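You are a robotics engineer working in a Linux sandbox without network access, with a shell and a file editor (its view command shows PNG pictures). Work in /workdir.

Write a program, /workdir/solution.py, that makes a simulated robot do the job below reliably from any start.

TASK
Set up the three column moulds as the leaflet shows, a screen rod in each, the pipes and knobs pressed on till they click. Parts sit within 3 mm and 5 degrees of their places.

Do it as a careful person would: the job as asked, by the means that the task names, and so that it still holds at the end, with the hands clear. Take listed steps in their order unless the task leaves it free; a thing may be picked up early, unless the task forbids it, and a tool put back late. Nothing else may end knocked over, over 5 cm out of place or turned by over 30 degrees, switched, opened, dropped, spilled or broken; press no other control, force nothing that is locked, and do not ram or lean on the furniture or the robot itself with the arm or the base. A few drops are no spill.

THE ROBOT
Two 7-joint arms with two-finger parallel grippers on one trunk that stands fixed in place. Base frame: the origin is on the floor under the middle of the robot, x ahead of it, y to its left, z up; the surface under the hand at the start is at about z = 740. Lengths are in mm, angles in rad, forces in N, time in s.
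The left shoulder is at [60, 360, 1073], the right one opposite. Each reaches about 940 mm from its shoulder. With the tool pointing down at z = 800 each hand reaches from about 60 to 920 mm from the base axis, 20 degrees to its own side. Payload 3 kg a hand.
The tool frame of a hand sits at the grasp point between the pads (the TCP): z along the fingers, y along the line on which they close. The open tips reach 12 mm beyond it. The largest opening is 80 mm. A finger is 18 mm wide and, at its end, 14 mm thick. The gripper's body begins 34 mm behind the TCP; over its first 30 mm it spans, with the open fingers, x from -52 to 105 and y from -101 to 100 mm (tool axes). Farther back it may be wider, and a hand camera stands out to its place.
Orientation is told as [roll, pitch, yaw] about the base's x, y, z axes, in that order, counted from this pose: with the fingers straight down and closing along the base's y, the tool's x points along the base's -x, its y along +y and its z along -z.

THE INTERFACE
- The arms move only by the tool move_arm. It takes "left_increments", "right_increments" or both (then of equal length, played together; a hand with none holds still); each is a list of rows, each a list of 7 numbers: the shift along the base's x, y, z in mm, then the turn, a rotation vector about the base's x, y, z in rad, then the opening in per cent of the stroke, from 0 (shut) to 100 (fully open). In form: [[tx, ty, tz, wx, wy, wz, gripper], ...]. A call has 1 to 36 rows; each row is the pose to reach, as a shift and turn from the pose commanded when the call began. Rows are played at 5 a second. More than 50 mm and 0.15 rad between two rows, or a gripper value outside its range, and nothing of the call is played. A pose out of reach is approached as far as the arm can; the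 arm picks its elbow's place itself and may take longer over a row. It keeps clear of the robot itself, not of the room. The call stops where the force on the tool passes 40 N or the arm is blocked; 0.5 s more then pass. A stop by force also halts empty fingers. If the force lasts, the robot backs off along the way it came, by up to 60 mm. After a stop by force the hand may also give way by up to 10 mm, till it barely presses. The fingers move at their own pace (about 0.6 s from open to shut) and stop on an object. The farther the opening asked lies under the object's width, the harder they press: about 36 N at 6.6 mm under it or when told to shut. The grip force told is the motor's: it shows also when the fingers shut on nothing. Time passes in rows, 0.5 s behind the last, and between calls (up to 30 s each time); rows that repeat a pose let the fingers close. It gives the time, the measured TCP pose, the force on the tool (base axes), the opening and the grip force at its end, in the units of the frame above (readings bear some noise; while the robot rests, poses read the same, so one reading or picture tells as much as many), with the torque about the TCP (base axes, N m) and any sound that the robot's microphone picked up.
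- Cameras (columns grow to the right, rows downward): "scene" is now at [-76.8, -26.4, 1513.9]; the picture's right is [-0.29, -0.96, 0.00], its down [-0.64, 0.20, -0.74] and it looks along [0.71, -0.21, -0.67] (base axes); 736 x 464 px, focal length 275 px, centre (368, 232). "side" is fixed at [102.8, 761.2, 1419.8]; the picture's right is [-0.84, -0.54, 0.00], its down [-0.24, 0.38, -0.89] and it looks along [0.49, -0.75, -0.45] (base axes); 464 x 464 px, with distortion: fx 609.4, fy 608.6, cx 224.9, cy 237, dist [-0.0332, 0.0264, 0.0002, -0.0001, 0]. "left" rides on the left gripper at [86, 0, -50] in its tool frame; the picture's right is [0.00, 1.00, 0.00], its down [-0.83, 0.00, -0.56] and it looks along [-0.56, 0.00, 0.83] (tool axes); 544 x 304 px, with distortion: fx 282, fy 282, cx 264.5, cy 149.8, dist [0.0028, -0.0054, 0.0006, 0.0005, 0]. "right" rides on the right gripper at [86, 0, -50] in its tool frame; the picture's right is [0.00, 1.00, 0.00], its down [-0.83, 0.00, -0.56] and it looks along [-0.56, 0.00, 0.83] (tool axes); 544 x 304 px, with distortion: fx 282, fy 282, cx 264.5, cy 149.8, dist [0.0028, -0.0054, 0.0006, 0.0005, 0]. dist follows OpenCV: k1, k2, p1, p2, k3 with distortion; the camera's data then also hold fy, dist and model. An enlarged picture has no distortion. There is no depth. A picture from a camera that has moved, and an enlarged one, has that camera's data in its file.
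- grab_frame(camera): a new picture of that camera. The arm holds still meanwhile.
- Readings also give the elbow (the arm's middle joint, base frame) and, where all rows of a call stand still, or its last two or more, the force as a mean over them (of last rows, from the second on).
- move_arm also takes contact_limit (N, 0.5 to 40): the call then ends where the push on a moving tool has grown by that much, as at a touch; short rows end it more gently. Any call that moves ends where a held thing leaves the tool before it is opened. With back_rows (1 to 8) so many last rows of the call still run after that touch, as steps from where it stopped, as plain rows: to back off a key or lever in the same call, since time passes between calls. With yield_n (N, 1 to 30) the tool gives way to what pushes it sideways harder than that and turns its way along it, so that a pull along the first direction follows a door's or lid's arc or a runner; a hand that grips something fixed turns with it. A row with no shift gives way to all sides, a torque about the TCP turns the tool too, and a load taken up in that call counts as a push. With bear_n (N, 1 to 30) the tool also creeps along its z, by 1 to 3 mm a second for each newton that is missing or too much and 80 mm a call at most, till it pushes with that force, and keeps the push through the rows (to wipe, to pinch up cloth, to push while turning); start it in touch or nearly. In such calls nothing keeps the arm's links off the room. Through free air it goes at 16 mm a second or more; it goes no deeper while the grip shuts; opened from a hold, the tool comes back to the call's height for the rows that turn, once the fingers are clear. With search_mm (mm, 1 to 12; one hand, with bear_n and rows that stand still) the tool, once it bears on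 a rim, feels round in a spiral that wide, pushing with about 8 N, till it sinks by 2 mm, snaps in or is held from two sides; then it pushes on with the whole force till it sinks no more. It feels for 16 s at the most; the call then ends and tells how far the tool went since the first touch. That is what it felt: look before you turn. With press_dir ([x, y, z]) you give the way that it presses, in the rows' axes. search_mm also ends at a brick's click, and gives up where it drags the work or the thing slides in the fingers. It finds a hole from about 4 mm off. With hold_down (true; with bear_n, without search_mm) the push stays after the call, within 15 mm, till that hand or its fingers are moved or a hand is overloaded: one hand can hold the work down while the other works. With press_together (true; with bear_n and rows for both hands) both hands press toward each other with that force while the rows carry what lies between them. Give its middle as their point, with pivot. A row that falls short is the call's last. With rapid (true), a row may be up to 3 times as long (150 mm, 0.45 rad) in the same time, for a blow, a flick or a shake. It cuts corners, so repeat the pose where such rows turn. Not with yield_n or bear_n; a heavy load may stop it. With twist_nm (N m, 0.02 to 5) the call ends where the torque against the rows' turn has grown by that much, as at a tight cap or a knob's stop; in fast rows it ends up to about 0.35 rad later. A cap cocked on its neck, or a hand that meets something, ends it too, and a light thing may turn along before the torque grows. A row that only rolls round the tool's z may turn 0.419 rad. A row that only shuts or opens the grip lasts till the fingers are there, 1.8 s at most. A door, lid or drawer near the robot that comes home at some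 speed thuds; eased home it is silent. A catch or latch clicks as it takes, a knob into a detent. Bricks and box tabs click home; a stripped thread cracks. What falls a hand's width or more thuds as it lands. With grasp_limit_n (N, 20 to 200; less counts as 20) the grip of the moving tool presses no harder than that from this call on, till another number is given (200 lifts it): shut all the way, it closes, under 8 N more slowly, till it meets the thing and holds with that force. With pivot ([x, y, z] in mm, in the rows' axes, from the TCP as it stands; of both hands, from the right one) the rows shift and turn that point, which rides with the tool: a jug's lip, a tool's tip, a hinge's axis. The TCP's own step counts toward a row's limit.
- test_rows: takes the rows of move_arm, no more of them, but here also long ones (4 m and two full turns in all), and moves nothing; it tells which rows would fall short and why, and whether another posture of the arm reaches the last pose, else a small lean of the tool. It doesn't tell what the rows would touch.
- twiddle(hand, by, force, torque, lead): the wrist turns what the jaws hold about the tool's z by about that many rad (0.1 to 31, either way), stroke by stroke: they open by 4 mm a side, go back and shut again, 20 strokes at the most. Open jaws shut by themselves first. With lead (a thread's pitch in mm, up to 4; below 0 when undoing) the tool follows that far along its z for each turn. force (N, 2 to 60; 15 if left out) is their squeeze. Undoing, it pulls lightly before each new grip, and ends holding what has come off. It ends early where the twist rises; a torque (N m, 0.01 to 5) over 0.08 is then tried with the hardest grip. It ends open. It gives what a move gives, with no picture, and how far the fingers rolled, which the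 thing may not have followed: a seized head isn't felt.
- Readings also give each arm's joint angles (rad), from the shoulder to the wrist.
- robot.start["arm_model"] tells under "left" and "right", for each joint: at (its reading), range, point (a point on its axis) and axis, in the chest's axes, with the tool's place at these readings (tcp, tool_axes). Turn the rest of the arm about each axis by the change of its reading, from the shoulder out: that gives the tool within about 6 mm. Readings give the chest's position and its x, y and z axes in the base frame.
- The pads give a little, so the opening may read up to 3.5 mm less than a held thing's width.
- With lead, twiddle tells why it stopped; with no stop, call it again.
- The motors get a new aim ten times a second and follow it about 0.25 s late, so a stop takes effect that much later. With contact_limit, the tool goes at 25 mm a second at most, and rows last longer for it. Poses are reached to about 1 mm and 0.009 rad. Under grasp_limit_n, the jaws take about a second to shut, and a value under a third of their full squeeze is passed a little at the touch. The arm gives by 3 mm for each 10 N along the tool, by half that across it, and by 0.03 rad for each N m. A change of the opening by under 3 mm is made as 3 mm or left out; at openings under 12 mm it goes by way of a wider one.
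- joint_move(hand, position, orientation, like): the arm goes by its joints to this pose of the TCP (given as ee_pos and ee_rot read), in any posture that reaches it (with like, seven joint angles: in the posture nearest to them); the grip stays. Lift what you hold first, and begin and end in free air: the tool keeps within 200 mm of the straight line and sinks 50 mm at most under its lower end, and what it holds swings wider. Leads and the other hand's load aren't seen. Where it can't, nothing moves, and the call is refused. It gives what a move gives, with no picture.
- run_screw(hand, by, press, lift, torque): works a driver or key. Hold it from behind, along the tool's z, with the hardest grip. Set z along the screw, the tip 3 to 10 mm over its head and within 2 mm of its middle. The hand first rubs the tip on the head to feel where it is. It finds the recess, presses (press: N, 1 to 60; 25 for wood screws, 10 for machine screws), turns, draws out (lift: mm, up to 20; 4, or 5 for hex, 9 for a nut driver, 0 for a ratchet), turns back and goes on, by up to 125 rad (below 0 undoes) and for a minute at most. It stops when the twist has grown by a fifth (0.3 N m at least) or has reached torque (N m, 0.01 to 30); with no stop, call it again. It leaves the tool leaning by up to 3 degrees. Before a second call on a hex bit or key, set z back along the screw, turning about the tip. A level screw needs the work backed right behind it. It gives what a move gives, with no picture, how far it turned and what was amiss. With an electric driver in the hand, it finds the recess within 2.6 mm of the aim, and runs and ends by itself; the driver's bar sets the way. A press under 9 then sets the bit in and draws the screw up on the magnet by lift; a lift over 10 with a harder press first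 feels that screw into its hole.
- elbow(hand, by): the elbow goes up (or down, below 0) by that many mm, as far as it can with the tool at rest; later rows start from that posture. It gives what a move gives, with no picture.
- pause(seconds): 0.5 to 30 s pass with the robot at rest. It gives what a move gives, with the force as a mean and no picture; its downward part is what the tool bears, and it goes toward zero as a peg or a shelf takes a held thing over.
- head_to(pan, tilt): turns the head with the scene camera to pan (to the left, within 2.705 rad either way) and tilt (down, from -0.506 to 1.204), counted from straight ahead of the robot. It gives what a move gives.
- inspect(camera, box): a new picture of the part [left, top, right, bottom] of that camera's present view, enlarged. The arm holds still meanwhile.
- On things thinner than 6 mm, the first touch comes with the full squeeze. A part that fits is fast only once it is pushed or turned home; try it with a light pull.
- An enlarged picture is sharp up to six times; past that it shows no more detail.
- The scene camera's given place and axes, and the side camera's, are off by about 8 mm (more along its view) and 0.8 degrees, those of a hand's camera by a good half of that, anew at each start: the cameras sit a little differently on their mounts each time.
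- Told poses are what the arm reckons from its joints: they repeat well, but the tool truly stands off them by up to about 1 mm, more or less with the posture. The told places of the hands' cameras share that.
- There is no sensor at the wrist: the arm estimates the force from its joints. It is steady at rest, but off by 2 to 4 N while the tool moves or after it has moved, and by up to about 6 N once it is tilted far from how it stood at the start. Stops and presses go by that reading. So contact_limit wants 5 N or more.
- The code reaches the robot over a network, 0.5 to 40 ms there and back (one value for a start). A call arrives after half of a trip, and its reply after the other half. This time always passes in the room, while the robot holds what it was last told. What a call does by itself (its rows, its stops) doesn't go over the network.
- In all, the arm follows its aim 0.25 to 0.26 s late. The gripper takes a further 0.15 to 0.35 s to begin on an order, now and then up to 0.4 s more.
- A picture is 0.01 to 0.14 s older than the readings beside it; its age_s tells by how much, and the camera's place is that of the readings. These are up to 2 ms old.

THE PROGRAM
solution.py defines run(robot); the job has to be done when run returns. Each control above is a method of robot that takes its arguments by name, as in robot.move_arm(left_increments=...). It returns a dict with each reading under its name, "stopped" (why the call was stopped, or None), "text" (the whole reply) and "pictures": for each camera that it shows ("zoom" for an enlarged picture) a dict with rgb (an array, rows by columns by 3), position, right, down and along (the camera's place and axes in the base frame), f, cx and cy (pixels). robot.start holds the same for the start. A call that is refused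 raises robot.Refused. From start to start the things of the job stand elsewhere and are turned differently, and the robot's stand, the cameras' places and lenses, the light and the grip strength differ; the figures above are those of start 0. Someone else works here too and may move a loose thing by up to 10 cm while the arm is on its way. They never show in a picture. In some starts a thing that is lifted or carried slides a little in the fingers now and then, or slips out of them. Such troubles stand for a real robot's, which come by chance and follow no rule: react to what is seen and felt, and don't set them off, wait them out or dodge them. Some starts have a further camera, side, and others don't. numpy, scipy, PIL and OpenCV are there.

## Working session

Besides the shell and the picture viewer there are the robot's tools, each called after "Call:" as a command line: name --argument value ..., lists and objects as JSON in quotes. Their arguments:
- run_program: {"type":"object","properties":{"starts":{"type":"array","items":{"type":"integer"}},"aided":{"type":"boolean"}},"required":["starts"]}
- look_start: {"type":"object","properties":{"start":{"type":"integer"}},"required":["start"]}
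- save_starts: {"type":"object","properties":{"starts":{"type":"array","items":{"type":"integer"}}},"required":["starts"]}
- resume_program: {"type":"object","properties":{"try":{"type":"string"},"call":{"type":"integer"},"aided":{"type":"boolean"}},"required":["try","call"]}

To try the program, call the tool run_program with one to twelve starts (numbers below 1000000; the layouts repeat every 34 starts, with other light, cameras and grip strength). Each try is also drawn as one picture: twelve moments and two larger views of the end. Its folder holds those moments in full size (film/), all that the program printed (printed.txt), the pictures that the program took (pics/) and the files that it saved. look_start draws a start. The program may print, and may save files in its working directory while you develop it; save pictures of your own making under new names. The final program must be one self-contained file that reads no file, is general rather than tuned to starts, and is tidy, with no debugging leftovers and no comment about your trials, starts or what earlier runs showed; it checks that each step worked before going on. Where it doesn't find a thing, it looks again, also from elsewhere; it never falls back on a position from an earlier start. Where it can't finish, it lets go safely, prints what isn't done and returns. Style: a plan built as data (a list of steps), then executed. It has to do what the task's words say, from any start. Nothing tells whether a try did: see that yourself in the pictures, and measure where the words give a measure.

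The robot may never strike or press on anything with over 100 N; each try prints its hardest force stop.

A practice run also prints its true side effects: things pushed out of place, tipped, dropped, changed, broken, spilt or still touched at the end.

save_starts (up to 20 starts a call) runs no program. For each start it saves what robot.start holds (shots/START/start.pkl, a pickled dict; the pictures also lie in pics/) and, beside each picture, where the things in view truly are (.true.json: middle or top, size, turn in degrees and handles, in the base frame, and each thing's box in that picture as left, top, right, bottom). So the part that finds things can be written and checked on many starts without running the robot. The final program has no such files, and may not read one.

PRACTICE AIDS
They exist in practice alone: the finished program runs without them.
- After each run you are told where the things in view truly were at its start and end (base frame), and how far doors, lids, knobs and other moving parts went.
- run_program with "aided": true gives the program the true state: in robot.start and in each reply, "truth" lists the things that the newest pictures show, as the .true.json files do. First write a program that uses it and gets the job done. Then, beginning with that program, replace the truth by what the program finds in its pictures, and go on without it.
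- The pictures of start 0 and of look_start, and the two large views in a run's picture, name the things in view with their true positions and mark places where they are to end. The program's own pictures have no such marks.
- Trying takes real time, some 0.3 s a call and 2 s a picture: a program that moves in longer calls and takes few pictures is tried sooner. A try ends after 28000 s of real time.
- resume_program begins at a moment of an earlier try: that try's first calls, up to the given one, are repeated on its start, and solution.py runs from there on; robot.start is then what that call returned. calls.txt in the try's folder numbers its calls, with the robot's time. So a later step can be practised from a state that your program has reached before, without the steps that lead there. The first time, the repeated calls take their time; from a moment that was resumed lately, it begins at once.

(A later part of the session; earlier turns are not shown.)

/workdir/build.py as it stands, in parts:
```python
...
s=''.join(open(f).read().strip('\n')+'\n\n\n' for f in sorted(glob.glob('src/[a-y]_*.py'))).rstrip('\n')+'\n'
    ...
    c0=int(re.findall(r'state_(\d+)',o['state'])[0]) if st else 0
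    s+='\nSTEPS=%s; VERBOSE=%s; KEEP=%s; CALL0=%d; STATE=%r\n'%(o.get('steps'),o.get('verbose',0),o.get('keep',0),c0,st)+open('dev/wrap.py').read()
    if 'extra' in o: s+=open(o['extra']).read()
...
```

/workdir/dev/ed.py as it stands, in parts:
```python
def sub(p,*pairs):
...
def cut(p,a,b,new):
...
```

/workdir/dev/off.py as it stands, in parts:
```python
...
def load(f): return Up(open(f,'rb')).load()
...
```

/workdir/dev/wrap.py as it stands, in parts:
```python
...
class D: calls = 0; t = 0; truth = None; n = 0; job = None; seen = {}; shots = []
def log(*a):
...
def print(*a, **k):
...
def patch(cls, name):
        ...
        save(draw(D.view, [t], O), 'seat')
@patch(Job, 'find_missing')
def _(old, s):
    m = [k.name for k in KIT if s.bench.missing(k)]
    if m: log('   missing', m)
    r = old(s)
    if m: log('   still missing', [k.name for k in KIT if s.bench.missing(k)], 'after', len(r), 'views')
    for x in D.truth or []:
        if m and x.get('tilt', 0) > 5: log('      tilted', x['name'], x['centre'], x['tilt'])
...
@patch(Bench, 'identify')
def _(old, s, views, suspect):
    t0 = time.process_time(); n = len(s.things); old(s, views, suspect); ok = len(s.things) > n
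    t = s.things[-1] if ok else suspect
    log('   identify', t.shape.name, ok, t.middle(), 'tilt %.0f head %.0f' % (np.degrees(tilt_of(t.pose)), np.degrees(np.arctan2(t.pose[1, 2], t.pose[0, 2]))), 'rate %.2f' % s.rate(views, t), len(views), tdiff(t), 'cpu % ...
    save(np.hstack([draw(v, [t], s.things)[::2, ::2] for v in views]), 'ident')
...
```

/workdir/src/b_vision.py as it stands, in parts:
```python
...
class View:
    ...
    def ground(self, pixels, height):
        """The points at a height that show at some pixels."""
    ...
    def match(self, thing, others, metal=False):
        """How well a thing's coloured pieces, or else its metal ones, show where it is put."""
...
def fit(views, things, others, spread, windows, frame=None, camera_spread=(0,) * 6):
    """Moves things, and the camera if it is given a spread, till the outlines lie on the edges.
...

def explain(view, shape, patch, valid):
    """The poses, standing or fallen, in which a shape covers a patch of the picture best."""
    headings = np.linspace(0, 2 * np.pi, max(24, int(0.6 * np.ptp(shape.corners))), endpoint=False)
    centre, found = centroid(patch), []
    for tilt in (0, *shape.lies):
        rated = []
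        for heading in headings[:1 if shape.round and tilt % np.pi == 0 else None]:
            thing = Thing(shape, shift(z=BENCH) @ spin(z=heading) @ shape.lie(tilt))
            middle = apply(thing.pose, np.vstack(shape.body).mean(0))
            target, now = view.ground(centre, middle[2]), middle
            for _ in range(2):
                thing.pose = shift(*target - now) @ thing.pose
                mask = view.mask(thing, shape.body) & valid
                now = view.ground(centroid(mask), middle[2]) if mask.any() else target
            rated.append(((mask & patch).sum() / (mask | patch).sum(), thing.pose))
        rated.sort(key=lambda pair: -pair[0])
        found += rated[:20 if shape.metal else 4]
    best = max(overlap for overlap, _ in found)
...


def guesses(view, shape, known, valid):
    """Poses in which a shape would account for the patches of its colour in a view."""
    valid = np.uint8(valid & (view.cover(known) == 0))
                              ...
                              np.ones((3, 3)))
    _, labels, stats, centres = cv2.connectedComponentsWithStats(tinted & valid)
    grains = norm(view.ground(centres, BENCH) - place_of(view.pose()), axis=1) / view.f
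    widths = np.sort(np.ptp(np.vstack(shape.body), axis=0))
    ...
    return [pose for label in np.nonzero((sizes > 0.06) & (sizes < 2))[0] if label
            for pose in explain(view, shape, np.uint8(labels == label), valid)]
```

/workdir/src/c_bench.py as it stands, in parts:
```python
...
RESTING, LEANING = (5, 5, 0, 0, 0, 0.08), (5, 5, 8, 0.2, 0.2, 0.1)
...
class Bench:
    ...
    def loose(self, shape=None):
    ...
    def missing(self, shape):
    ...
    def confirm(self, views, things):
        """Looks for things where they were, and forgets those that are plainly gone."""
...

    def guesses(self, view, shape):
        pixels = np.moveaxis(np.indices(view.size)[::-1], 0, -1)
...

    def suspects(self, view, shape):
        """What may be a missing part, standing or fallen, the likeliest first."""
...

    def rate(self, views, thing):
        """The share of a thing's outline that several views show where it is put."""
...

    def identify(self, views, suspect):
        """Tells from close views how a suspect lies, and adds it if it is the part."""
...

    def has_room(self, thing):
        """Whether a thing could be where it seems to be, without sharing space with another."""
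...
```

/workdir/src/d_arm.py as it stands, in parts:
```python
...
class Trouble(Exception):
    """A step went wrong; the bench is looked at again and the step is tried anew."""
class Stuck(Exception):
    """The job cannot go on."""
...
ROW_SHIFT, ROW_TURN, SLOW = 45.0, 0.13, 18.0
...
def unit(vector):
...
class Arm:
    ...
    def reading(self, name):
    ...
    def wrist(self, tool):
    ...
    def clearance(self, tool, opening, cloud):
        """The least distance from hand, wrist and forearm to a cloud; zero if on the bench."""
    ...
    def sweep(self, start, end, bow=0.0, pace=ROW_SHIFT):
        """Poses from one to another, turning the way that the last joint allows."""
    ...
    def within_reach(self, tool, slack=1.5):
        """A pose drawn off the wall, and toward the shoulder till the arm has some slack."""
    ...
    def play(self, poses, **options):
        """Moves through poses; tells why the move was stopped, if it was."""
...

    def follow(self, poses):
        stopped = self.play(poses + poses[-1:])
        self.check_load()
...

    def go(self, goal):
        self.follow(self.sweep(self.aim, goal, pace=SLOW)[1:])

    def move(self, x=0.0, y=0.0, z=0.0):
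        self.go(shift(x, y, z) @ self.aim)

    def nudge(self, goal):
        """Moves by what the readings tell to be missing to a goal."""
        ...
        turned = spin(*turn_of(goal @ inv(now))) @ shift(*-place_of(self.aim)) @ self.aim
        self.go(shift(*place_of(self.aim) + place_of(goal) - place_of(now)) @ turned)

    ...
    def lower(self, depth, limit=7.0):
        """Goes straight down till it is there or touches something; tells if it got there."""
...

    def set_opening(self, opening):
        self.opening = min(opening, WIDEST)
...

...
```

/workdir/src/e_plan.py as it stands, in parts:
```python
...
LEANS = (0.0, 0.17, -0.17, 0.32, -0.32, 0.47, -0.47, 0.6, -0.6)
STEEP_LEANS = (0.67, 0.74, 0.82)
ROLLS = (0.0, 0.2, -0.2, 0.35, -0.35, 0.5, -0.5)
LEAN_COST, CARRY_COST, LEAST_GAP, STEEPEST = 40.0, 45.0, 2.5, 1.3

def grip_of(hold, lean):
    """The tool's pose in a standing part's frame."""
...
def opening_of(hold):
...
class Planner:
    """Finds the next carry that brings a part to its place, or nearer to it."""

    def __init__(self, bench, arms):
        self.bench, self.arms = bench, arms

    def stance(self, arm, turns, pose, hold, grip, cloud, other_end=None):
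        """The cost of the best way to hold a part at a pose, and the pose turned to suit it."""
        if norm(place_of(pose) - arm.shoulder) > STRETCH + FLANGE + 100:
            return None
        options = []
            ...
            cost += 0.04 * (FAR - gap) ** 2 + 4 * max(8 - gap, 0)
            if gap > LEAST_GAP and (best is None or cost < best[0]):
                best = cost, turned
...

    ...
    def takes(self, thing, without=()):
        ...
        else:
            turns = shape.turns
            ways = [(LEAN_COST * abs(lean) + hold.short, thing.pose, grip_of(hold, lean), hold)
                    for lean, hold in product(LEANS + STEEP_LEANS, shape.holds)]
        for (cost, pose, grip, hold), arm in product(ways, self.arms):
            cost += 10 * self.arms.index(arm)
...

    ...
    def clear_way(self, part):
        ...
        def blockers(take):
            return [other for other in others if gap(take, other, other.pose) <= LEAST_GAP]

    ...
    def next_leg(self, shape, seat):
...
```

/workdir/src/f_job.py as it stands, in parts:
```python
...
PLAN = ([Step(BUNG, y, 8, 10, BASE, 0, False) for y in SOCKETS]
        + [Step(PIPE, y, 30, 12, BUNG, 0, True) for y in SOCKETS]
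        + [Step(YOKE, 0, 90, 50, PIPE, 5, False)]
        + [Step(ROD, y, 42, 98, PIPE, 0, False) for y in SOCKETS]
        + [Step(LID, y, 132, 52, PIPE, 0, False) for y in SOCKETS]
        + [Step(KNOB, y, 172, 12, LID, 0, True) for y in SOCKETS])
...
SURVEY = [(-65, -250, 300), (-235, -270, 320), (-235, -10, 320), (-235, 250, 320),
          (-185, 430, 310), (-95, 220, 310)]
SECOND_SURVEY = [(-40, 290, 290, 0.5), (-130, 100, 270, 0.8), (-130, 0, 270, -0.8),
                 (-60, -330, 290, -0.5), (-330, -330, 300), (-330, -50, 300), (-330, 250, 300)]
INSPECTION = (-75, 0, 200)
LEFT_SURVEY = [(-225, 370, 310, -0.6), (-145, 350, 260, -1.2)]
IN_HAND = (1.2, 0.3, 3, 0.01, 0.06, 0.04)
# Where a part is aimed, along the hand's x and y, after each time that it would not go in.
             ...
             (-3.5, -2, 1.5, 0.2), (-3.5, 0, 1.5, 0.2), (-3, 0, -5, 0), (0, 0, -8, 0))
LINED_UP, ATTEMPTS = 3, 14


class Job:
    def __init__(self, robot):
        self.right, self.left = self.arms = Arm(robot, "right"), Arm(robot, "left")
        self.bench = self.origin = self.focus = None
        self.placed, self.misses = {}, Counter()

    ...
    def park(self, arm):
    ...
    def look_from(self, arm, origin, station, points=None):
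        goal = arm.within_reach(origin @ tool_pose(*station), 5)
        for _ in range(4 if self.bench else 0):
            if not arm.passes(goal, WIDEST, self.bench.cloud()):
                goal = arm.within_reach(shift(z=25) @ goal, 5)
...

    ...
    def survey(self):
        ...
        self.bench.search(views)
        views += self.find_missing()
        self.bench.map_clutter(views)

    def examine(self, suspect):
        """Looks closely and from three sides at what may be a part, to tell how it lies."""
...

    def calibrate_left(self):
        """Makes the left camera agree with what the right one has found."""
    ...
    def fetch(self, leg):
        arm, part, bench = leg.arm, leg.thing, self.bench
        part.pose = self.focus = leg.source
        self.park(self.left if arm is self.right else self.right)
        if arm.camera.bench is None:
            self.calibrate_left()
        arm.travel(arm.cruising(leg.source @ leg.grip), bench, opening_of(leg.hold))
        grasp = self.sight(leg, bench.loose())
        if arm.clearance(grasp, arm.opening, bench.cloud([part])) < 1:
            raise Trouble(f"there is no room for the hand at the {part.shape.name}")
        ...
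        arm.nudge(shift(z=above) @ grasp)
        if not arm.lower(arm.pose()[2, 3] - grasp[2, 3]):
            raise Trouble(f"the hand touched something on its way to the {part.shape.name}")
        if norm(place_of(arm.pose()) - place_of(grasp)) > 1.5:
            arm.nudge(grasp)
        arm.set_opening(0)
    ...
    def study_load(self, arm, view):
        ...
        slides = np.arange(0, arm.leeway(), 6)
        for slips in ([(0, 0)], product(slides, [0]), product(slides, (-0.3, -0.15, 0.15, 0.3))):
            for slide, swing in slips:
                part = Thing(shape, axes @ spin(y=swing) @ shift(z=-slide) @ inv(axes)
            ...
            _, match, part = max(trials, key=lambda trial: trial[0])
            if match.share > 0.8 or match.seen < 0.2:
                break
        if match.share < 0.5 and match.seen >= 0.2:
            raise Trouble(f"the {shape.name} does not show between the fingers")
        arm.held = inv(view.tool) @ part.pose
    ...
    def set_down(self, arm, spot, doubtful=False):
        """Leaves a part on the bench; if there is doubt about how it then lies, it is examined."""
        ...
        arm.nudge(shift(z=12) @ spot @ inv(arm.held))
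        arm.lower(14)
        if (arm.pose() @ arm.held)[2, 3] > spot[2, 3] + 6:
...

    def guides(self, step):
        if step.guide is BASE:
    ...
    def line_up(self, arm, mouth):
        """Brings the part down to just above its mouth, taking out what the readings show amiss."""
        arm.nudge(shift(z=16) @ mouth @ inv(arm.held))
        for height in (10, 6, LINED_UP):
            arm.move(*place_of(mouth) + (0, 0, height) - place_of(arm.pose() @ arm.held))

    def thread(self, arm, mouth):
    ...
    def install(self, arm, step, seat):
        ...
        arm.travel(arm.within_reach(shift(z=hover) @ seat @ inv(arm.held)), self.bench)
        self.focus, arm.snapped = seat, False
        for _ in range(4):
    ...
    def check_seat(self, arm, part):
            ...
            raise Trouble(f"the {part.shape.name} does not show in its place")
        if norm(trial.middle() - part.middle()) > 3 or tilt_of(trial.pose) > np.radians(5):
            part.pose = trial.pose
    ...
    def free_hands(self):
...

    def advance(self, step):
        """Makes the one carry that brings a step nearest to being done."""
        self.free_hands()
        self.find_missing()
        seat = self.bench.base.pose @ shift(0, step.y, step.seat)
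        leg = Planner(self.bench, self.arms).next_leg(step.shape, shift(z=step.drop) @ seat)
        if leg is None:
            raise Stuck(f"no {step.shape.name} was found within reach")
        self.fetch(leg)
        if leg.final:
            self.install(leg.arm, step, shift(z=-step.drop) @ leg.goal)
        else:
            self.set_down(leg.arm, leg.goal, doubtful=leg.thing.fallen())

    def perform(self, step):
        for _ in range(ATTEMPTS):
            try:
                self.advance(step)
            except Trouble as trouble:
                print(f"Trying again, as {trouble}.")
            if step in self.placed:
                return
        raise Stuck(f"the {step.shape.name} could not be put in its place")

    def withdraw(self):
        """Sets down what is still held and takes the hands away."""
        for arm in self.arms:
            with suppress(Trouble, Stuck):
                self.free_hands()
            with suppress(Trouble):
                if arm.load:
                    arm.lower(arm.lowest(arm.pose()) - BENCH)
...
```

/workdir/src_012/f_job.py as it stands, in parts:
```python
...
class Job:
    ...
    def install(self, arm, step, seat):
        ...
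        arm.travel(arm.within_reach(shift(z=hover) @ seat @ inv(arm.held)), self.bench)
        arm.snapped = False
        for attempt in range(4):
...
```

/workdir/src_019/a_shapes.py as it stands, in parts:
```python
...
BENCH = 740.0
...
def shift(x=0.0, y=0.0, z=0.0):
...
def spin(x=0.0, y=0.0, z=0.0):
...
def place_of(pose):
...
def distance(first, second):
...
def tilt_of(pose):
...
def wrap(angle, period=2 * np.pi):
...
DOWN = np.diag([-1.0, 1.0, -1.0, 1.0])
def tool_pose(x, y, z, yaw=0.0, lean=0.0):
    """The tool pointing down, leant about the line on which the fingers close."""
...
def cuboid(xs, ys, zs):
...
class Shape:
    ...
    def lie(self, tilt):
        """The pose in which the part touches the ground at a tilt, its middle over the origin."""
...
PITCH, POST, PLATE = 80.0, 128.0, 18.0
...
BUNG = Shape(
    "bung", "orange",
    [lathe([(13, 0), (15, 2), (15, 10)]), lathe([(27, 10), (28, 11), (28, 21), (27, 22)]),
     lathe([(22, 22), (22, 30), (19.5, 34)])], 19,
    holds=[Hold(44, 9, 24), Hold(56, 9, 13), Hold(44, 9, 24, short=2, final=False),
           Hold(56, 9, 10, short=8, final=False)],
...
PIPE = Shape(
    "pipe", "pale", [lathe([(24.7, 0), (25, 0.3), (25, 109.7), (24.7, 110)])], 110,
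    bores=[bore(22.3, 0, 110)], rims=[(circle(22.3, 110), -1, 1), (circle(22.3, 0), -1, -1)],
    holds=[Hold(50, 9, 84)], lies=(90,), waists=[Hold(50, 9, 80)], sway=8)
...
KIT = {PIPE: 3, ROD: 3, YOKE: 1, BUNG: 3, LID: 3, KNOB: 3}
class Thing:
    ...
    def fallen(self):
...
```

View /workdir/runs/022_start36/film.png

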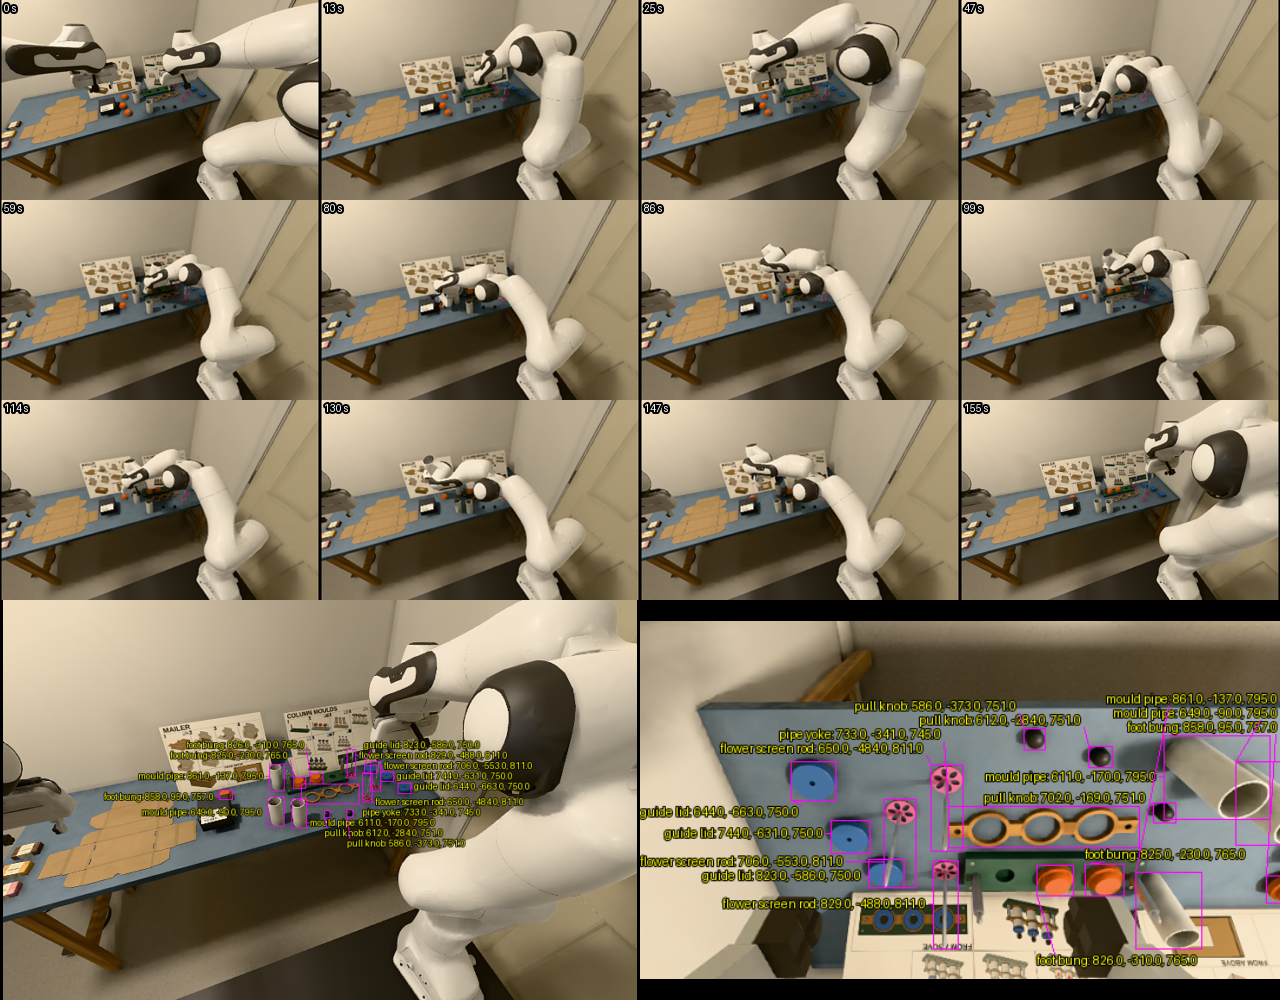

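```bash
cd /workdir && cp -r src src_022 && cat > /tmp/e1.py <<'EOF'
import sys; sys.path.insert(0,'dev')
from ed import *
# --- vision: guesses at a level
sub('src/b_vision.py',
 ('def explain(view, shape, patch, valid):','def explain(view, shape, level, patch, valid):'),
 ('thing = Thing(shape, shift(z=BENCH) @ spin(z=heading) @ shape.lie(tilt))','thing = Thing(shape, shift(z=level) @ spin(z=heading) @ shape.lie(tilt))'),
 ('''def guesses(view, shape, known, valid):
    """Poses in which a shape would account for the patches of its colour in a view."""''',
  '''def guesses(view, shape, level, known, valid):
    """Poses on a level in which a shape would account for the patches of its colour in a view."""'''),
 ('grains = norm(view.ground(centres, BENCH) - place_of','grains = norm(view.ground(centres, level) - place_of'),
 ('explain(view, shape, np.uint8(labels == label), valid)]','explain(view, shape, level, np.uint8(labels == label), valid)]'))
cut('src/c_bench.py','    def guesses(self, view, shape):','    def suspects(','''    def guesses(self, view, shape, level=BENCH):
        pixels = np.moveaxis(np.indices(view.size)[::-1], 0, -1)
        return guesses(view, shape, level, self.things, self.holds(view.ground(pixels, level)))

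''')
cut('src/c_bench.py','    def identify(','    def has_room(','''    def identify(self, views, suspects):
        """Tells from close views how a part lies, and adds it if it is there.

        The suspects are the poses that it is thought to have, on the bench or over a seat.
        """
        shape, middle = suspects[0].shape, suspects[0].middle()
        raised = suspects[0].cloud()[:, 2].min() > BENCH + 6
        trials = [Thing(shape, pose) for view in views
                  for pose in self.guesses(view, shape, BENCH + PLATE * raised)]
        trials = suspects + [trial for trial in trials
                             if norm((trial.middle() - middle)[:2]) < 30 + shape.height]
        for spread in (RESTING, LEANING):
            for trial in trials:
                fit(views, [trial], self.things, spread, (9, 6, 4, 2.5, 1.5, 1, 0.7))
            trials = sorted(trials, key=lambda trial: 0.03 * trial.fallen()
                            - self.rate(views, trial))[:10]
            share = self.rate(views, trials[0])
            if share > 0.8 and not raised:
                break
        if (share > 0.7) if raised else (share > 0.62 and self.has_room(trials[0])):
            self.things.append(trials[0])

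''')
# --- arm
sub('src/d_arm.py',
 ('''    def follow(self, poses):
        stopped = self.play(poses + poses[-1:])''','''    def follow(self, poses, **options):
        stopped = self.play(poses + poses[-1:], **options)'''),
 ('''    def go(self, goal):
        self.follow(self.sweep(self.aim, goal, pace=SLOW)[1:])

    def move(self, x=0.0, y=0.0, z=0.0):
        self.go(shift(x, y, z) @ self.aim)

    def nudge(self, goal):''','''    def go(self, goal, **options):
        self.follow(self.sweep(self.aim, goal, pace=SLOW)[1:], **options)

    def move(self, x=0.0, y=0.0, z=0.0, **options):
        self.go(shift(x, y, z) @ self.aim, **options)

    def nudge(self, goal, **options):'''),
 ('self.go(shift(*place_of(self.aim) + place_of(goal) - place_of(now)) @ turned)','self.go(shift(*place_of(self.aim) + place_of(goal) - place_of(now)) @ turned, **options)'),
 ('''    def set_opening(''','''    def raise_elbow(self):
        """Brings the elbow back up if it has drifted to the side."""
        along = unit(self.wrist(self.pose()) - self.shoulder)
        out = self.reading("elbow") - self.shoulder
        out -= along * (out @ along)
        sunk = norm(out) * norm(along[:2]) - out[2]
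        if sunk > 50:
            with suppress(self.robot.Refused):
                self.reply = self.robot.elbow(hand=self.side, by=float(sunk))

    def set_opening('''))
# --- planner
sub('src/e_plan.py',
 ('STEEP_LEANS = (0.67, 0.74, 0.82)\n','STEEP_LEANS = (0.67, 0.74, 0.82)\nFINE_LEANS = sorted(np.arange(-0.8375, 0.85, 0.025), key=abs)\n'),
 ('LEAN_COST, CARRY_COST, LEAST_GAP, STEEPEST = 40.0, 45.0, 2.5, 1.3','LEAN_COST, CARRY_COST, STEEPEST = 40.0, 45.0, 1.3'),
 ('''    """Finds the next carry that brings a part to its place, or nearer to it."""

    def __init__(self, bench, arms):
        self.bench, self.arms = bench, arms
''','''    """Finds the next carry that brings a part to its place, or nearer to it.

    For a part in a tight corner it tries more leans and higher holds, and leaves less room.
    """

    def __init__(self, bench, arms, tight=False):
        self.bench, self.arms, self.tight = bench, arms, tight
        self.least_gap = 0.1 if tight else 2.5
'''),
 ('if gap > LEAST_GAP and','if gap > self.least_gap and'),
 ('other.pose) <= LEAST_GAP]','other.pose) <= self.least_gap]'),
 ('''            turns = shape.turns
            ways = [(LEAN_COST * abs(lean) + hold.short, thing.pose, grip_of(hold, lean), hold)
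                    for lean, hold in product(LEANS + STEEP_LEANS, shape.holds)]
''','''            turns, leans, holds = shape.turns, LEANS + STEEP_LEANS, shape.holds
            if self.tight:
                leans, holds = FINE_LEANS, [hold._replace(gap=7, low=hold.low + 2) for hold in holds]
            ways = [(LEAN_COST * abs(lean) + hold.short, thing.pose, grip_of(hold, lean), hold)
                    for lean, hold in product(leans, holds)]
'''))
# --- job
cut('src/f_job.py','    def examine(','    def calibrate_left(','''    def examine(self, *suspects):
        """Looks closely and from three sides at what may be a part, to tell how it lies."""
        arm, views = self.right, []
        cloud = np.vstack([suspect.cloud()[::9] for suspect in suspects])
        x, y, _ = middle = suspects[0].middle()
        origin = shift(x, y, max(cloud[:, 2].max() - 110, BENCH))
        outward = np.arctan2(*(middle - arm.shoulder)[1::-1])
        round_it = np.vstack([cloud + step for step in cuboid(*[(-22, 22)] * 3)])
        self.park(self.left)
        for turn in (-0.8, 0, 0.8):
            with suppress(Trouble):
                views.append(self.look_from(arm, origin @ spin(z=outward + turn), INSPECTION,
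                                            round_it))
        if views:
            self.bench.identify(views, list(suspects))

    def search_seats(self, within=np.inf):
        """Looks for missing parts in and over the open seats, where they may have dropped."""
        steps = [step for step in PLAN if step not in self.placed and self.guides(step)]
        for step in sorted(steps, key=lambda step: distance(self.seat(step), self.focus)):
            seat = self.seat(step)
            if self.bench.missing(step.shape) and distance(seat, self.focus) < within:
                self.examine(*(Thing(step.shape, shift(z=height) @ seat)
                               for height in np.linspace(0, step.entry, step.entry // 9 + 1)))

    def search_bench(self):
        """Looks from one station after another till the place of every part is known."""
        bench, views = self.bench, []
        stations = sorted(SURVEY, key=lambda station: distance(
            self.origin @ shift(station[0] + 130, station[1]), self.focus)) + SECOND_SURVEY
        for station in stations:
            if not any(map(bench.missing, KIT)):
                break
            self.park(self.left)
            try:
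                view = self.look_from(self.right, self.origin, station)
            except Trouble:
                continue
            views.append(view)
            bench.confirm([view], bench.loose())
            for shape in filter(bench.missing, KIT):
                for suspect in bench.suspects(view, shape)[:3]:
                    if bench.missing(shape) and bench.has_room(suspect):
                        self.examine(suspect)
        return views

    def find_missing(self):
        """Finds the parts that were moved or dropped; one that fell into its seat is done."""
        self.search_seats(within=50)
        self.search_bench()
        self.search_seats()
        for step, part in product(PLAN, self.bench.loose()):
            if (part.shape is step.shape and step not in self.placed and not step.snaps
                    and sits(part, self.seat(step))):
                part.pose, part.seated, self.placed[step] = self.seat(step), True, part

''')
sub('src/f_job.py',
 ('views += self.find_missing()','views += self.search_bench()'),
 ('''LINED_UP, ATTEMPTS = 3, 14

''','''LINED_UP, ATTEMPTS = 3, 14


def sits(part, seat):
    off = norm(part.middle() - Thing(part.shape, seat).middle())
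    return off < 2.5 and tilt_of(part.pose) < np.radians(4)

'''),
 ('''        goal = arm.within_reach(origin @ tool_pose(*station), 5)
''','''        goal = arm.within_reach(origin @ tool_pose(*station), 5)
        arm.raise_elbow()
'''),
 ('part.pose = self.focus = leg.source','part.pose = leg.source'),
 ('''            self.calibrate_left()
''','''            self.calibrate_left()
        arm.raise_elbow()
'''),
 ('if arm.clearance(grasp, arm.opening, bench.cloud([part])) < 1:','if arm.clearance(grasp, arm.opening, bench.cloud([part])) <= 0:'),
 ('''        if not arm.lower(arm.pose()[2, 3] - grasp[2, 3]):
            raise Trouble(f"the hand touched something on its way to the {part.shape.name}")
        if norm(place_of(arm.pose()) - place_of(grasp)) > 1.5:
''','''        untouched = arm.lower(arm.pose()[2, 3] - grasp[2, 3])
        if not untouched and arm.pose()[2, 3] > grasp[2, 3] + 1.5:
            raise Trouble(f"the hand touched something on its way to the {part.shape.name}")
        if untouched and norm(place_of(arm.pose()) - place_of(grasp)) > 1.5:
'''),
 ('IN_HAND = (1.2, 0.3, 3,','IN_HAND = (1.2, 1.2, 3,'),
 ('''        for slips in ([(0, 0)], product(slides, [0]), product(slides, (-0.3, -0.15, 0.15, 0.3))):
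''','''        for slips, enough in (([(0, 0)], 0.8), (product(slides, [0]), 0.6),
                              (product(slides, (-0.3, -0.15, 0.15, 0.3)), 0.5)):
'''),
 ('if match.share > 0.8 or match.seen < 0.2:\n                break\n        if match.share < 0.5 and match.seen >= 0.2:\n','if match.share > enough or match.seen < 0.2:\n                break\n        else:\n'),
 ('arm.lower(14)','arm.lower(12.5)'),
 ('''    def guides(self, step):''','''    def seat(self, step):
        return self.bench.base.pose @ shift(0, step.y, step.seat)

    def guides(self, step):'''),
 ('self.focus, arm.snapped = seat, False','arm.snapped = False'),
 ('''        arm.nudge(shift(z=16) @ mouth @ inv(arm.held))
        for height in (10, 6, LINED_UP):
            arm.move(*place_of(mouth) + (0, 0, height) - place_of(arm.pose() @ arm.held))
''','''        arm.nudge(shift(z=16) @ mouth @ inv(arm.held), contact_limit=12)
        for height in (10, 6, LINED_UP):
            arm.move(*place_of(mouth) + (0, 0, height) - place_of(arm.pose() @ arm.held),
                     contact_limit=12)
'''),
 ('if norm(trial.middle() - part.middle()) > 3 or tilt_of(trial.pose) > np.radians(5):','if not sits(trial, part.pose):'))
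cut('src/f_job.py','    def advance(','    def withdraw(','''    def advance(self, step):
        """Makes the one carry that brings a step nearest to being done."""
        release = shift(z=step.drop) @ self.seat(step)
        leg = (Planner(self.bench, self.arms).next_leg(step.shape, release)
               or Planner(self.bench, self.arms, tight=True).next_leg(step.shape, release))
        if leg is None:
            raise Stuck(f"no {step.shape.name} was found within reach")
        try:
            self.fetch(leg)
            if leg.final:
                self.install(leg.arm, step, shift(z=-step.drop) @ leg.goal)
            else:
                self.set_down(leg.arm, leg.goal, doubtful=leg.thing.fallen())
        except Trouble:
            self.focus = leg.arm.pose()
            raise

    def perform(self, step):
        for _ in range(ATTEMPTS):
            try:
                self.free_hands()
                self.find_missing()
                if step not in self.placed:
                    self.advance(step)
            except Trouble as trouble:
                print(f"Trying again, as {trouble}.")
            if step in self.placed:
                return
        raise Stuck(f"the {step.shape.name} could not be put in its place")

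''')
sub('dev/wrap.py',
 ("""@patch(Job, 'find_missing')
def _(old, s):
    m = [k.name for k in KIT if s.bench.missing(k)]
    if m: log('   missing', m)
    r = old(s)
    if m: log('   still missing', [k.name for k in KIT if s.bench.missing(k)], 'after', len(r), 'views')
""","""@patch(Arm, 'raise_elbow')
def _(old, s):
    def sw():
        along = unit(s.wrist(s.pose()) - s.shoulder); out = s.reading('elbow') - s.shoulder; out -= along * (out @ along)
        return 'elbow %s sunk %.0f swivel %.0f' % (s.reading('elbow'), norm(out) * norm(along[:2]) - out[2], np.degrees(np.arctan2(out @ unit(np.cross((0, 0, 1), along)), out[2] / norm(along[:2]))))
    a, n, p = sw(), D.calls, s.pose(); old(s)
    if D.calls > n: log('   RAISE', a, '>', sw(), 'tool moved', place_of(s.pose()) - place_of(p))
    elif VERBOSE: log('   ', a)
@patch(Job, 'find_missing')
def _(old, s):
    m = [k.name for k in KIT if s.bench.missing(k)]; n = len(s.placed)
    if m: log('   missing', m, 'focus', place_of(s.focus))
    r = old(s)
    if m: log('   still missing', [k.name for k in KIT if s.bench.missing(k)], 'adopted', len(s.placed) - n)
"""),
 ("""def _(old, s, views, suspect):
    t0 = time.process_time(); n = len(s.things); old(s, views, suspect); ok = len(s.things) > n
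    t = s.things[-1] if ok else suspect
""","""def _(old, s, views, suspects):
    t0 = time.process_time(); n = len(s.things); old(s, views, suspects); ok = len(s.things) > n
    t = s.things[-1] if ok else max(suspects, key=lambda t: s.rate(views, t))
"""))
EOF
python /tmp/e1.py && python build.py dev verbose=1 && awk 'length>100' src/*.py; grep -h "seat \[" runs/022_*/log.txt | awk '{print}' | python -c "
import sys,re,numpy as np
A=[]
for l in sys.stdin:
    m=re.findall(r'\[([^\]]*)\]',l); p=np.array(m[0].split(),float); r=np.array(m[1].split(),float); A.append((np.linalg.norm(p),np.linalg.norm(r[:2]),l))
A.sort(key=lambda a:-a[0]); print(*[a[2] for a in A[:8]],sep='')
A.sort(key=lambda a:-a[1]); print(*[a[2] for a in A[:8]],sep='')"
```

```text
1927 lines
                leans, holds = FINE_LEANS, [hold._replace(gap=7, low=hold.low + 2) for hold in holds]
 332   499    seat [-0.09 -2.07  0.38] [ 2.  2. -0.] 0.94 0.90 true[823.0, -231.0, 923.0] tilt 0 d=[ 0.01 -1.45  0.38]
 372   543    seat [-1.58  1.15  0.45] [-1.  1.  0.] 0.95 0.99 true[823.0, -389.0, 923.0] tilt 0 d=[0.89 0.32 0.45]
 397   586    seat [ 0.38 -1.72  0.26] [ 1.  1. -0.] 0.94 0.93 true[824.0, -311.0, 923.0] tilt 0 d=[-0.52 -1.09  0.26]
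 418   610    seat [-0.12 -1.74  0.34] [ 2.  1. -0.] 0.94 0.91 true[824.0, -391.0, 923.0] tilt 0 d=[-1.02 -1.12  0.34]
 326   468    seat [-1.17  1.29 -0.27] [ 5. -1.  0.] 0.94 0.76 true[824.0, -309.0, 923.0] tilt 0 d=[-0.09  2.32 -0.27]
 133   195    seat [-1.05 -1.25  0.03] [ 7. -6.  1.] 0.81 1.00 true[825.0, -310.0, 825.0] tilt 0 d=[-1.29  0.47  0.03]
 391   573    seat [-1.22 -0.81  0.59] [ 0.  0. -0.] 0.95 0.99 true[824.0, -391.0, 923.0] tilt 0 d=[0.09 0.81 0.59]
 117   188    seat [ 0.76 -1.3   0.32] [-1.  5.  1.] 0.81 0.94 true[825.0, -231.0, 825.0] tilt 0 d=[-0.88 -0.6   0.32]

 198   305    seat [-0.37 -0.47 -0.15] [  4. -10.   0.] 0.00 0.00 true[823.0, -231.0, 853.0] tilt 0 d=[ 1.62  0.4  -0.15]
 226   345    seat [-0.4  -0.06 -0.2 ] [  2. -10.   0.] 0.00 0.00 true[823.0, -310.0, 853.0] tilt 0 d=[ 0.28  0.59 -0.2 ]
 202   299    seat [-0.44  0.09 -0.15] [  0. -10.   0.] 0.00 0.00 true[825.0, -230.0, 853.0] tilt 0 d=[-1.05  2.16 -0.16]
 133   195    seat [-1.05 -1.25  0.03] [ 7. -6.  1.] 0.81 1.00 true[825.0, -310.0, 825.0] tilt 0 d=[-1.29  0.47  0.03]
 233   350    seat [-0.36 -0.55 -0.17] [ 2. -9.  0.] 0.00 0.00 true[825.0, -311.0, 853.0] tilt 0 d=[-1.08 -0.47 -0.17]
 217   323    seat [-0.4  -0.12 -0.08] [ 2. -9. -0.] 0.00 0.00 true[824.0, -310.0, 853.0] tilt 0 d=[ 0.04  1.82 -0.09]
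 248   374    seat [-0.36  0.11 -0.17] [-0. -9.  0.] 0.00 0.00 true[825.0, -390.0, 853.0] tilt 0 d=[-1.09 -0.63 -0.18]
 156   222    seat [-0.43 -0.82  0.03] [ 8. -3.  0.] 0.88 0.98 true[826.0, -390.0, 825.0] tilt 0 d=[-1.53  0.85  0.02]
```

```bash
cd /workdir && cat > /tmp/e2.py <<'EOF'
import sys; sys.path.insert(0,'dev')
from ed import *
sub('src/f_job.py',('return off < 2.5 and tilt_of(part.pose) < np.radians(4)','return off < 3 and tilt_of(part.pose) < np.radians(5)'))
sub('src/e_plan.py',('''                leans, holds = FINE_LEANS, [hold._replace(gap=7, low=hold.low + 2) for hold in holds]
''','''                leans = FINE_LEANS
                holds = [hold._replace(gap=7, low=hold.low + 2) for hold in holds]
'''))
EOF
python /tmp/e2.py; python build.py dev verbose=1
cat > /tmp/t.py <<'EOF'
exec(open('dev/off.py').read())
j=load(sorted(glob.glob('runs/022_start36/state_*.pkl'))[-1]); b=j.bench
bung=b.loose(BUNG)[0]
pipe=[t for t in b.loose(PIPE) if abs(t.pose[0,3]-753)<5][0]; pipe.pose=shift(649,-88,740)
for x,y in [(857.5,95.3),(865,80),(850,60),(880,100),(895,20),(840,45)]:
    bung.pose=shift(x,y,BENCH); t0=time.time()
    leg=Planner(b,j.arms,tight=True).next_leg(BUNG,b.base.pose@shift(0,-80,8))
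    print(x,y,'%.0fs'%(time.time()-t0),leg and (leg.arm.side,leg.thing.shape.name,leg.hold,np.degrees(tilt_of(leg.grip@DOWN)),leg.arm.clearance(leg.source@leg.grip,opening_of(leg.hold),b.cloud([leg.thing])),place_of(leg.goal)))
EOF
python /tmp/t.py
```

```text
1928 lines
857.5 95.3 8s ('left', 'bung', Hold(width=44, gap=7, low=26, y=0.0, yaw=0.0, short=2, final=False), np.float64(12.175353146530027), np.float64(1.9597526711910405), array([600., -16., 740.]))
865 80 6s None
850 60 8s ('left', 'bung', Hold(width=44, gap=7, low=26, y=0.0, yaw=0.0, short=0.0, final=True), np.float64(15.040142122184168), np.float64(0.2437627087795535), array([816., -16., 740.]))
880 100 6s ('left', 'bung', Hold(width=44, gap=7, low=26, y=0.0, yaw=0.0, short=0.0, final=True), np.float64(20.76972007349239), np.float64(6.199307645503836), array([792., -64., 740.]))
895 20 3s None
840 45 9s ('left', 'bung', Hold(width=44, gap=7, low=26, y=0.0, yaw=0.0, short=0.0, final=True), np.float64(13.607747634357096), np.float64(0.827391568099415), array([600., -16., 740.]))
```

Call:
run_program --starts '[36,44,38]' --aided true

```text
start 36: the program ran to its end; ended at 518 s after 355 calls; force stops 0; side effects: none; picture: runs/024_start36/film.png
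truly, at the start (base frame, mm): foot bung middle [643.0, -3.0, 757.0], turned -66.0 degrees; flower screen rod middle [650.0, -484.0, 811.0], turned -107.0 degrees; guide lid middle [644.0, -663.0, 750.0], turned -102.0 degrees; foot bung middle [733.0, 26.0, 757.0], turned -101.0 degrees; flower screen rod middle [706.0, -553.0, 811.0], turned -104.0 degrees; guide lid middle [744.0, -631.0, 750.0], turned -82.0 degrees; foot bung middle [839.0, -3.0, 757.0], turned -105.0 degrees; flower screen rod middle [829.0, -488.0, 811.0], turned -106.0 degrees; guide lid middle [823.0, -586.0, 750.0], turned -93.0 degrees; pipe yoke middle [733.0, -341.0, 745.0], turned -88.0 degrees; mould pipe middle [611.0, -170.0, 795.0], turned 4.0 degrees; pull knob middle [702.0, -169.0, 751.0], turned -16.0 degrees; mould pipe middle [754.0, -95.0, 795.0], turned 24.0 degrees; pull knob middle [612.0, -284.0, 751.0], turned -11.0 degrees; mould pipe middle [861.0, -137.0, 795.0], turned -14.0 degrees; pull knob middle [586.0, -373.0, 751.0], turned 9.0 degrees
truly, at the end (base frame, mm): foot bung middle [825.0, -231.0, 765.0], turned -51.0 degrees; flower screen rod middle [824.0, -310.0, 853.0], turned -93.0 degrees; guide lid middle [825.0, -390.0, 882.0], turned -113.0 degrees; foot bung middle [825.0, -310.0, 765.0], turned 114.0 degrees; flower screen rod middle [825.0, -230.0, 853.0], turned -83.0 degrees; guide lid middle [825.0, -310.0, 882.0], turned -21.0 degrees; foot bung middle [824.0, -390.0, 765.0], turned 134.0 degrees; flower screen rod middle [824.0, -390.0, 853.0], turned -46.0 degrees; guide lid middle [825.0, -230.0, 882.0], turned -46.0 degrees; pipe yoke middle [825.0, -309.0, 835.0], turned 90.0 degrees; mould pipe middle [825.0, -310.0, 825.0], turned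 44.0 degrees; pull knob middle [824.0, -390.0, 923.0], turned -26.0 degrees; mould pipe middle [825.0, -231.0, 825.0], turned 57.0 degrees; pull knob middle [825.0, -230.0, 923.0], turned -12.0 degrees; mould pipe middle [824.0, -390.0, 825.0], turned 7.0 degrees; pull knob middle [824.0, -310.0, 923.0], turned 16.0 degrees
END placed 16 real 916 s cpu 34

start 44: the program ran to its end; ended at 522 s after 360 calls; force stops 0; side effects: none; picture: runs/024_start44/film.png
truly, at the start (base frame, mm): foot bung middle [630.0, 16.0, 757.0], turned -69.0 degrees; flower screen rod middle [611.0, -507.0, 811.0], turned -104.0 degrees; guide lid middle [752.0, -692.0, 750.0], turned -95.0 degrees; foot bung middle [724.0, -31.0, 757.0], turned -88.0 degrees; flower screen rod middle [640.0, -438.0, 811.0], turned -109.0 degrees; guide lid middle [655.0, -600.0, 750.0], turned -60.0 degrees; foot bung middle [868.0, 18.0, 757.0], turned -82.0 degrees; flower screen rod middle [756.0, -501.0, 811.0], turned -104.0 degrees; guide lid middle [833.0, -630.0, 750.0], turned -111.0 degrees; pipe yoke middle [723.0, -308.0, 745.0], turned -89.0 degrees; mould pipe middle [612.0, -98.0, 795.0], turned 6.0 degrees; pull knob middle [589.0, -265.0, 751.0], turned -24.0 degrees; mould pipe middle [735.0, -109.0, 795.0], turned -16.0 degrees; pull knob middle [645.0, -233.0, 751.0], turned -12.0 degrees; mould pipe middle [869.0, -63.0, 795.0], turned -32.0 degrees; pull knob middle [622.0, -329.0, 751.0], turned 17.0 degrees
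truly, at the end (base frame, mm): foot bung middle [825.0, -230.0, 765.0], turned -72.0 degrees; flower screen rod middle [825.0, -390.0, 853.0], turned -88.0 degrees; guide lid middle [826.0, -390.0, 882.0], turned -80.0 degrees; foot bung middle [825.0, -311.0, 765.0], turned -65.0 degrees; flower screen rod middle [824.0, -310.0, 853.0], turned -123.0 degrees; guide lid middle [825.0, -310.0, 882.0], turned -1.0 degrees; foot bung middle [826.0, -390.0, 765.0], turned -1.0 degrees; flower screen rod middle [824.0, -231.0, 853.0], turned -103.0 degrees; guide lid middle [825.0, -231.0, 882.0], turned -65.0 degrees; pipe yoke middle [826.0, -310.0, 835.0], turned -90.0 degrees; mould pipe middle [825.0, -230.0, 825.0], turned 31.0 degrees; pull knob middle [825.0, -390.0, 923.0], turned -32.0 degrees; mould pipe middle [825.0, -311.0, 825.0], turned 33.0 degrees; pull knob middle [824.0, -231.0, 923.0], turned -16.0 degrees; mould pipe middle [826.0, -390.0, 825.0], turned 26.0 degrees; pull knob middle [824.0, -310.0, 923.0], turned 30.0 degrees
END placed 16 real 913 s cpu 30

start 38: the program ran to its end; ended at 549 s after 373 calls; force stops 0; side effects: none; picture: runs/024_start38/film.png
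truly, at the start (base frame, mm): foot bung middle [635.0, 13.0, 757.0], turned -80.0 degrees; flower screen rod middle [604.0, -423.0, 811.0], turned -84.0 degrees; guide lid middle [622.0, -602.0, 750.0], turned -65.0 degrees; foot bung middle [727.0, 18.0, 757.0], turned -76.0 degrees; flower screen rod middle [693.0, -505.0, 811.0], turned -101.0 degrees; guide lid middle [746.0, -648.0, 750.0], turned -62.0 degrees; foot bung middle [857.0, -8.0, 757.0], turned -103.0 degrees; flower screen rod middle [796.0, -563.0, 811.0], turned -68.0 degrees; guide lid middle [854.0, -637.0, 750.0], turned -85.0 degrees; pipe yoke middle [703.0, -314.0, 745.0], turned -80.0 degrees; mould pipe middle [644.0, -88.0, 795.0], turned 19.0 degrees; pull knob middle [603.0, -244.0, 751.0], turned 25.0 degrees; mould pipe middle [758.0, -119.0, 795.0], turned 18.0 degrees; pull knob middle [598.0, -311.0, 751.0], turned 3.0 degrees; mould pipe middle [835.0, -88.0, 795.0], turned 15.0 degrees; pull knob middle [598.0, -370.0, 751.0], turned -7.0 degrees
truly, at the end (base frame, mm): foot bung middle [824.0, -310.0, 765.0], turned -98.0 degrees; flower screen rod middle [823.0, -230.0, 853.0], turned -70.0 degrees; guide lid middle [824.0, -231.0, 882.0], turned -8.0 degrees; foot bung middle [825.0, -231.0, 765.0], turned -18.0 degrees; flower screen rod middle [823.0, -310.0, 853.0], turned -85.0 degrees; guide lid middle [823.0, -310.0, 882.0], turned -14.0 degrees; foot bung middle [824.0, -390.0, 765.0], turned -105.0 degrees; flower screen rod middle [824.0, -390.0, 853.0], turned -53.0 degrees; guide lid middle [825.0, -390.0, 882.0], turned -113.0 degrees; pipe yoke middle [824.0, -311.0, 835.0], turned -90.0 degrees; mould pipe middle [825.0, -231.0, 825.0], turned 31.0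 degrees; pull knob middle [823.0, -230.0, 923.0], turned -9.0 degrees; mould pipe middle [824.0, -310.0, 825.0], turned 86.0 degrees; pull knob middle [823.0, -310.0, 923.0], turned -42.0 degrees; mould pipe middle [824.0, -390.0, 825.0], turned 33.0 degrees; pull knob middle [824.0, -390.0, 923.0], turned -7.0 degrees
Trying again, as the lid left the fingers.
END placed 16 real 951 s cpu 31
```

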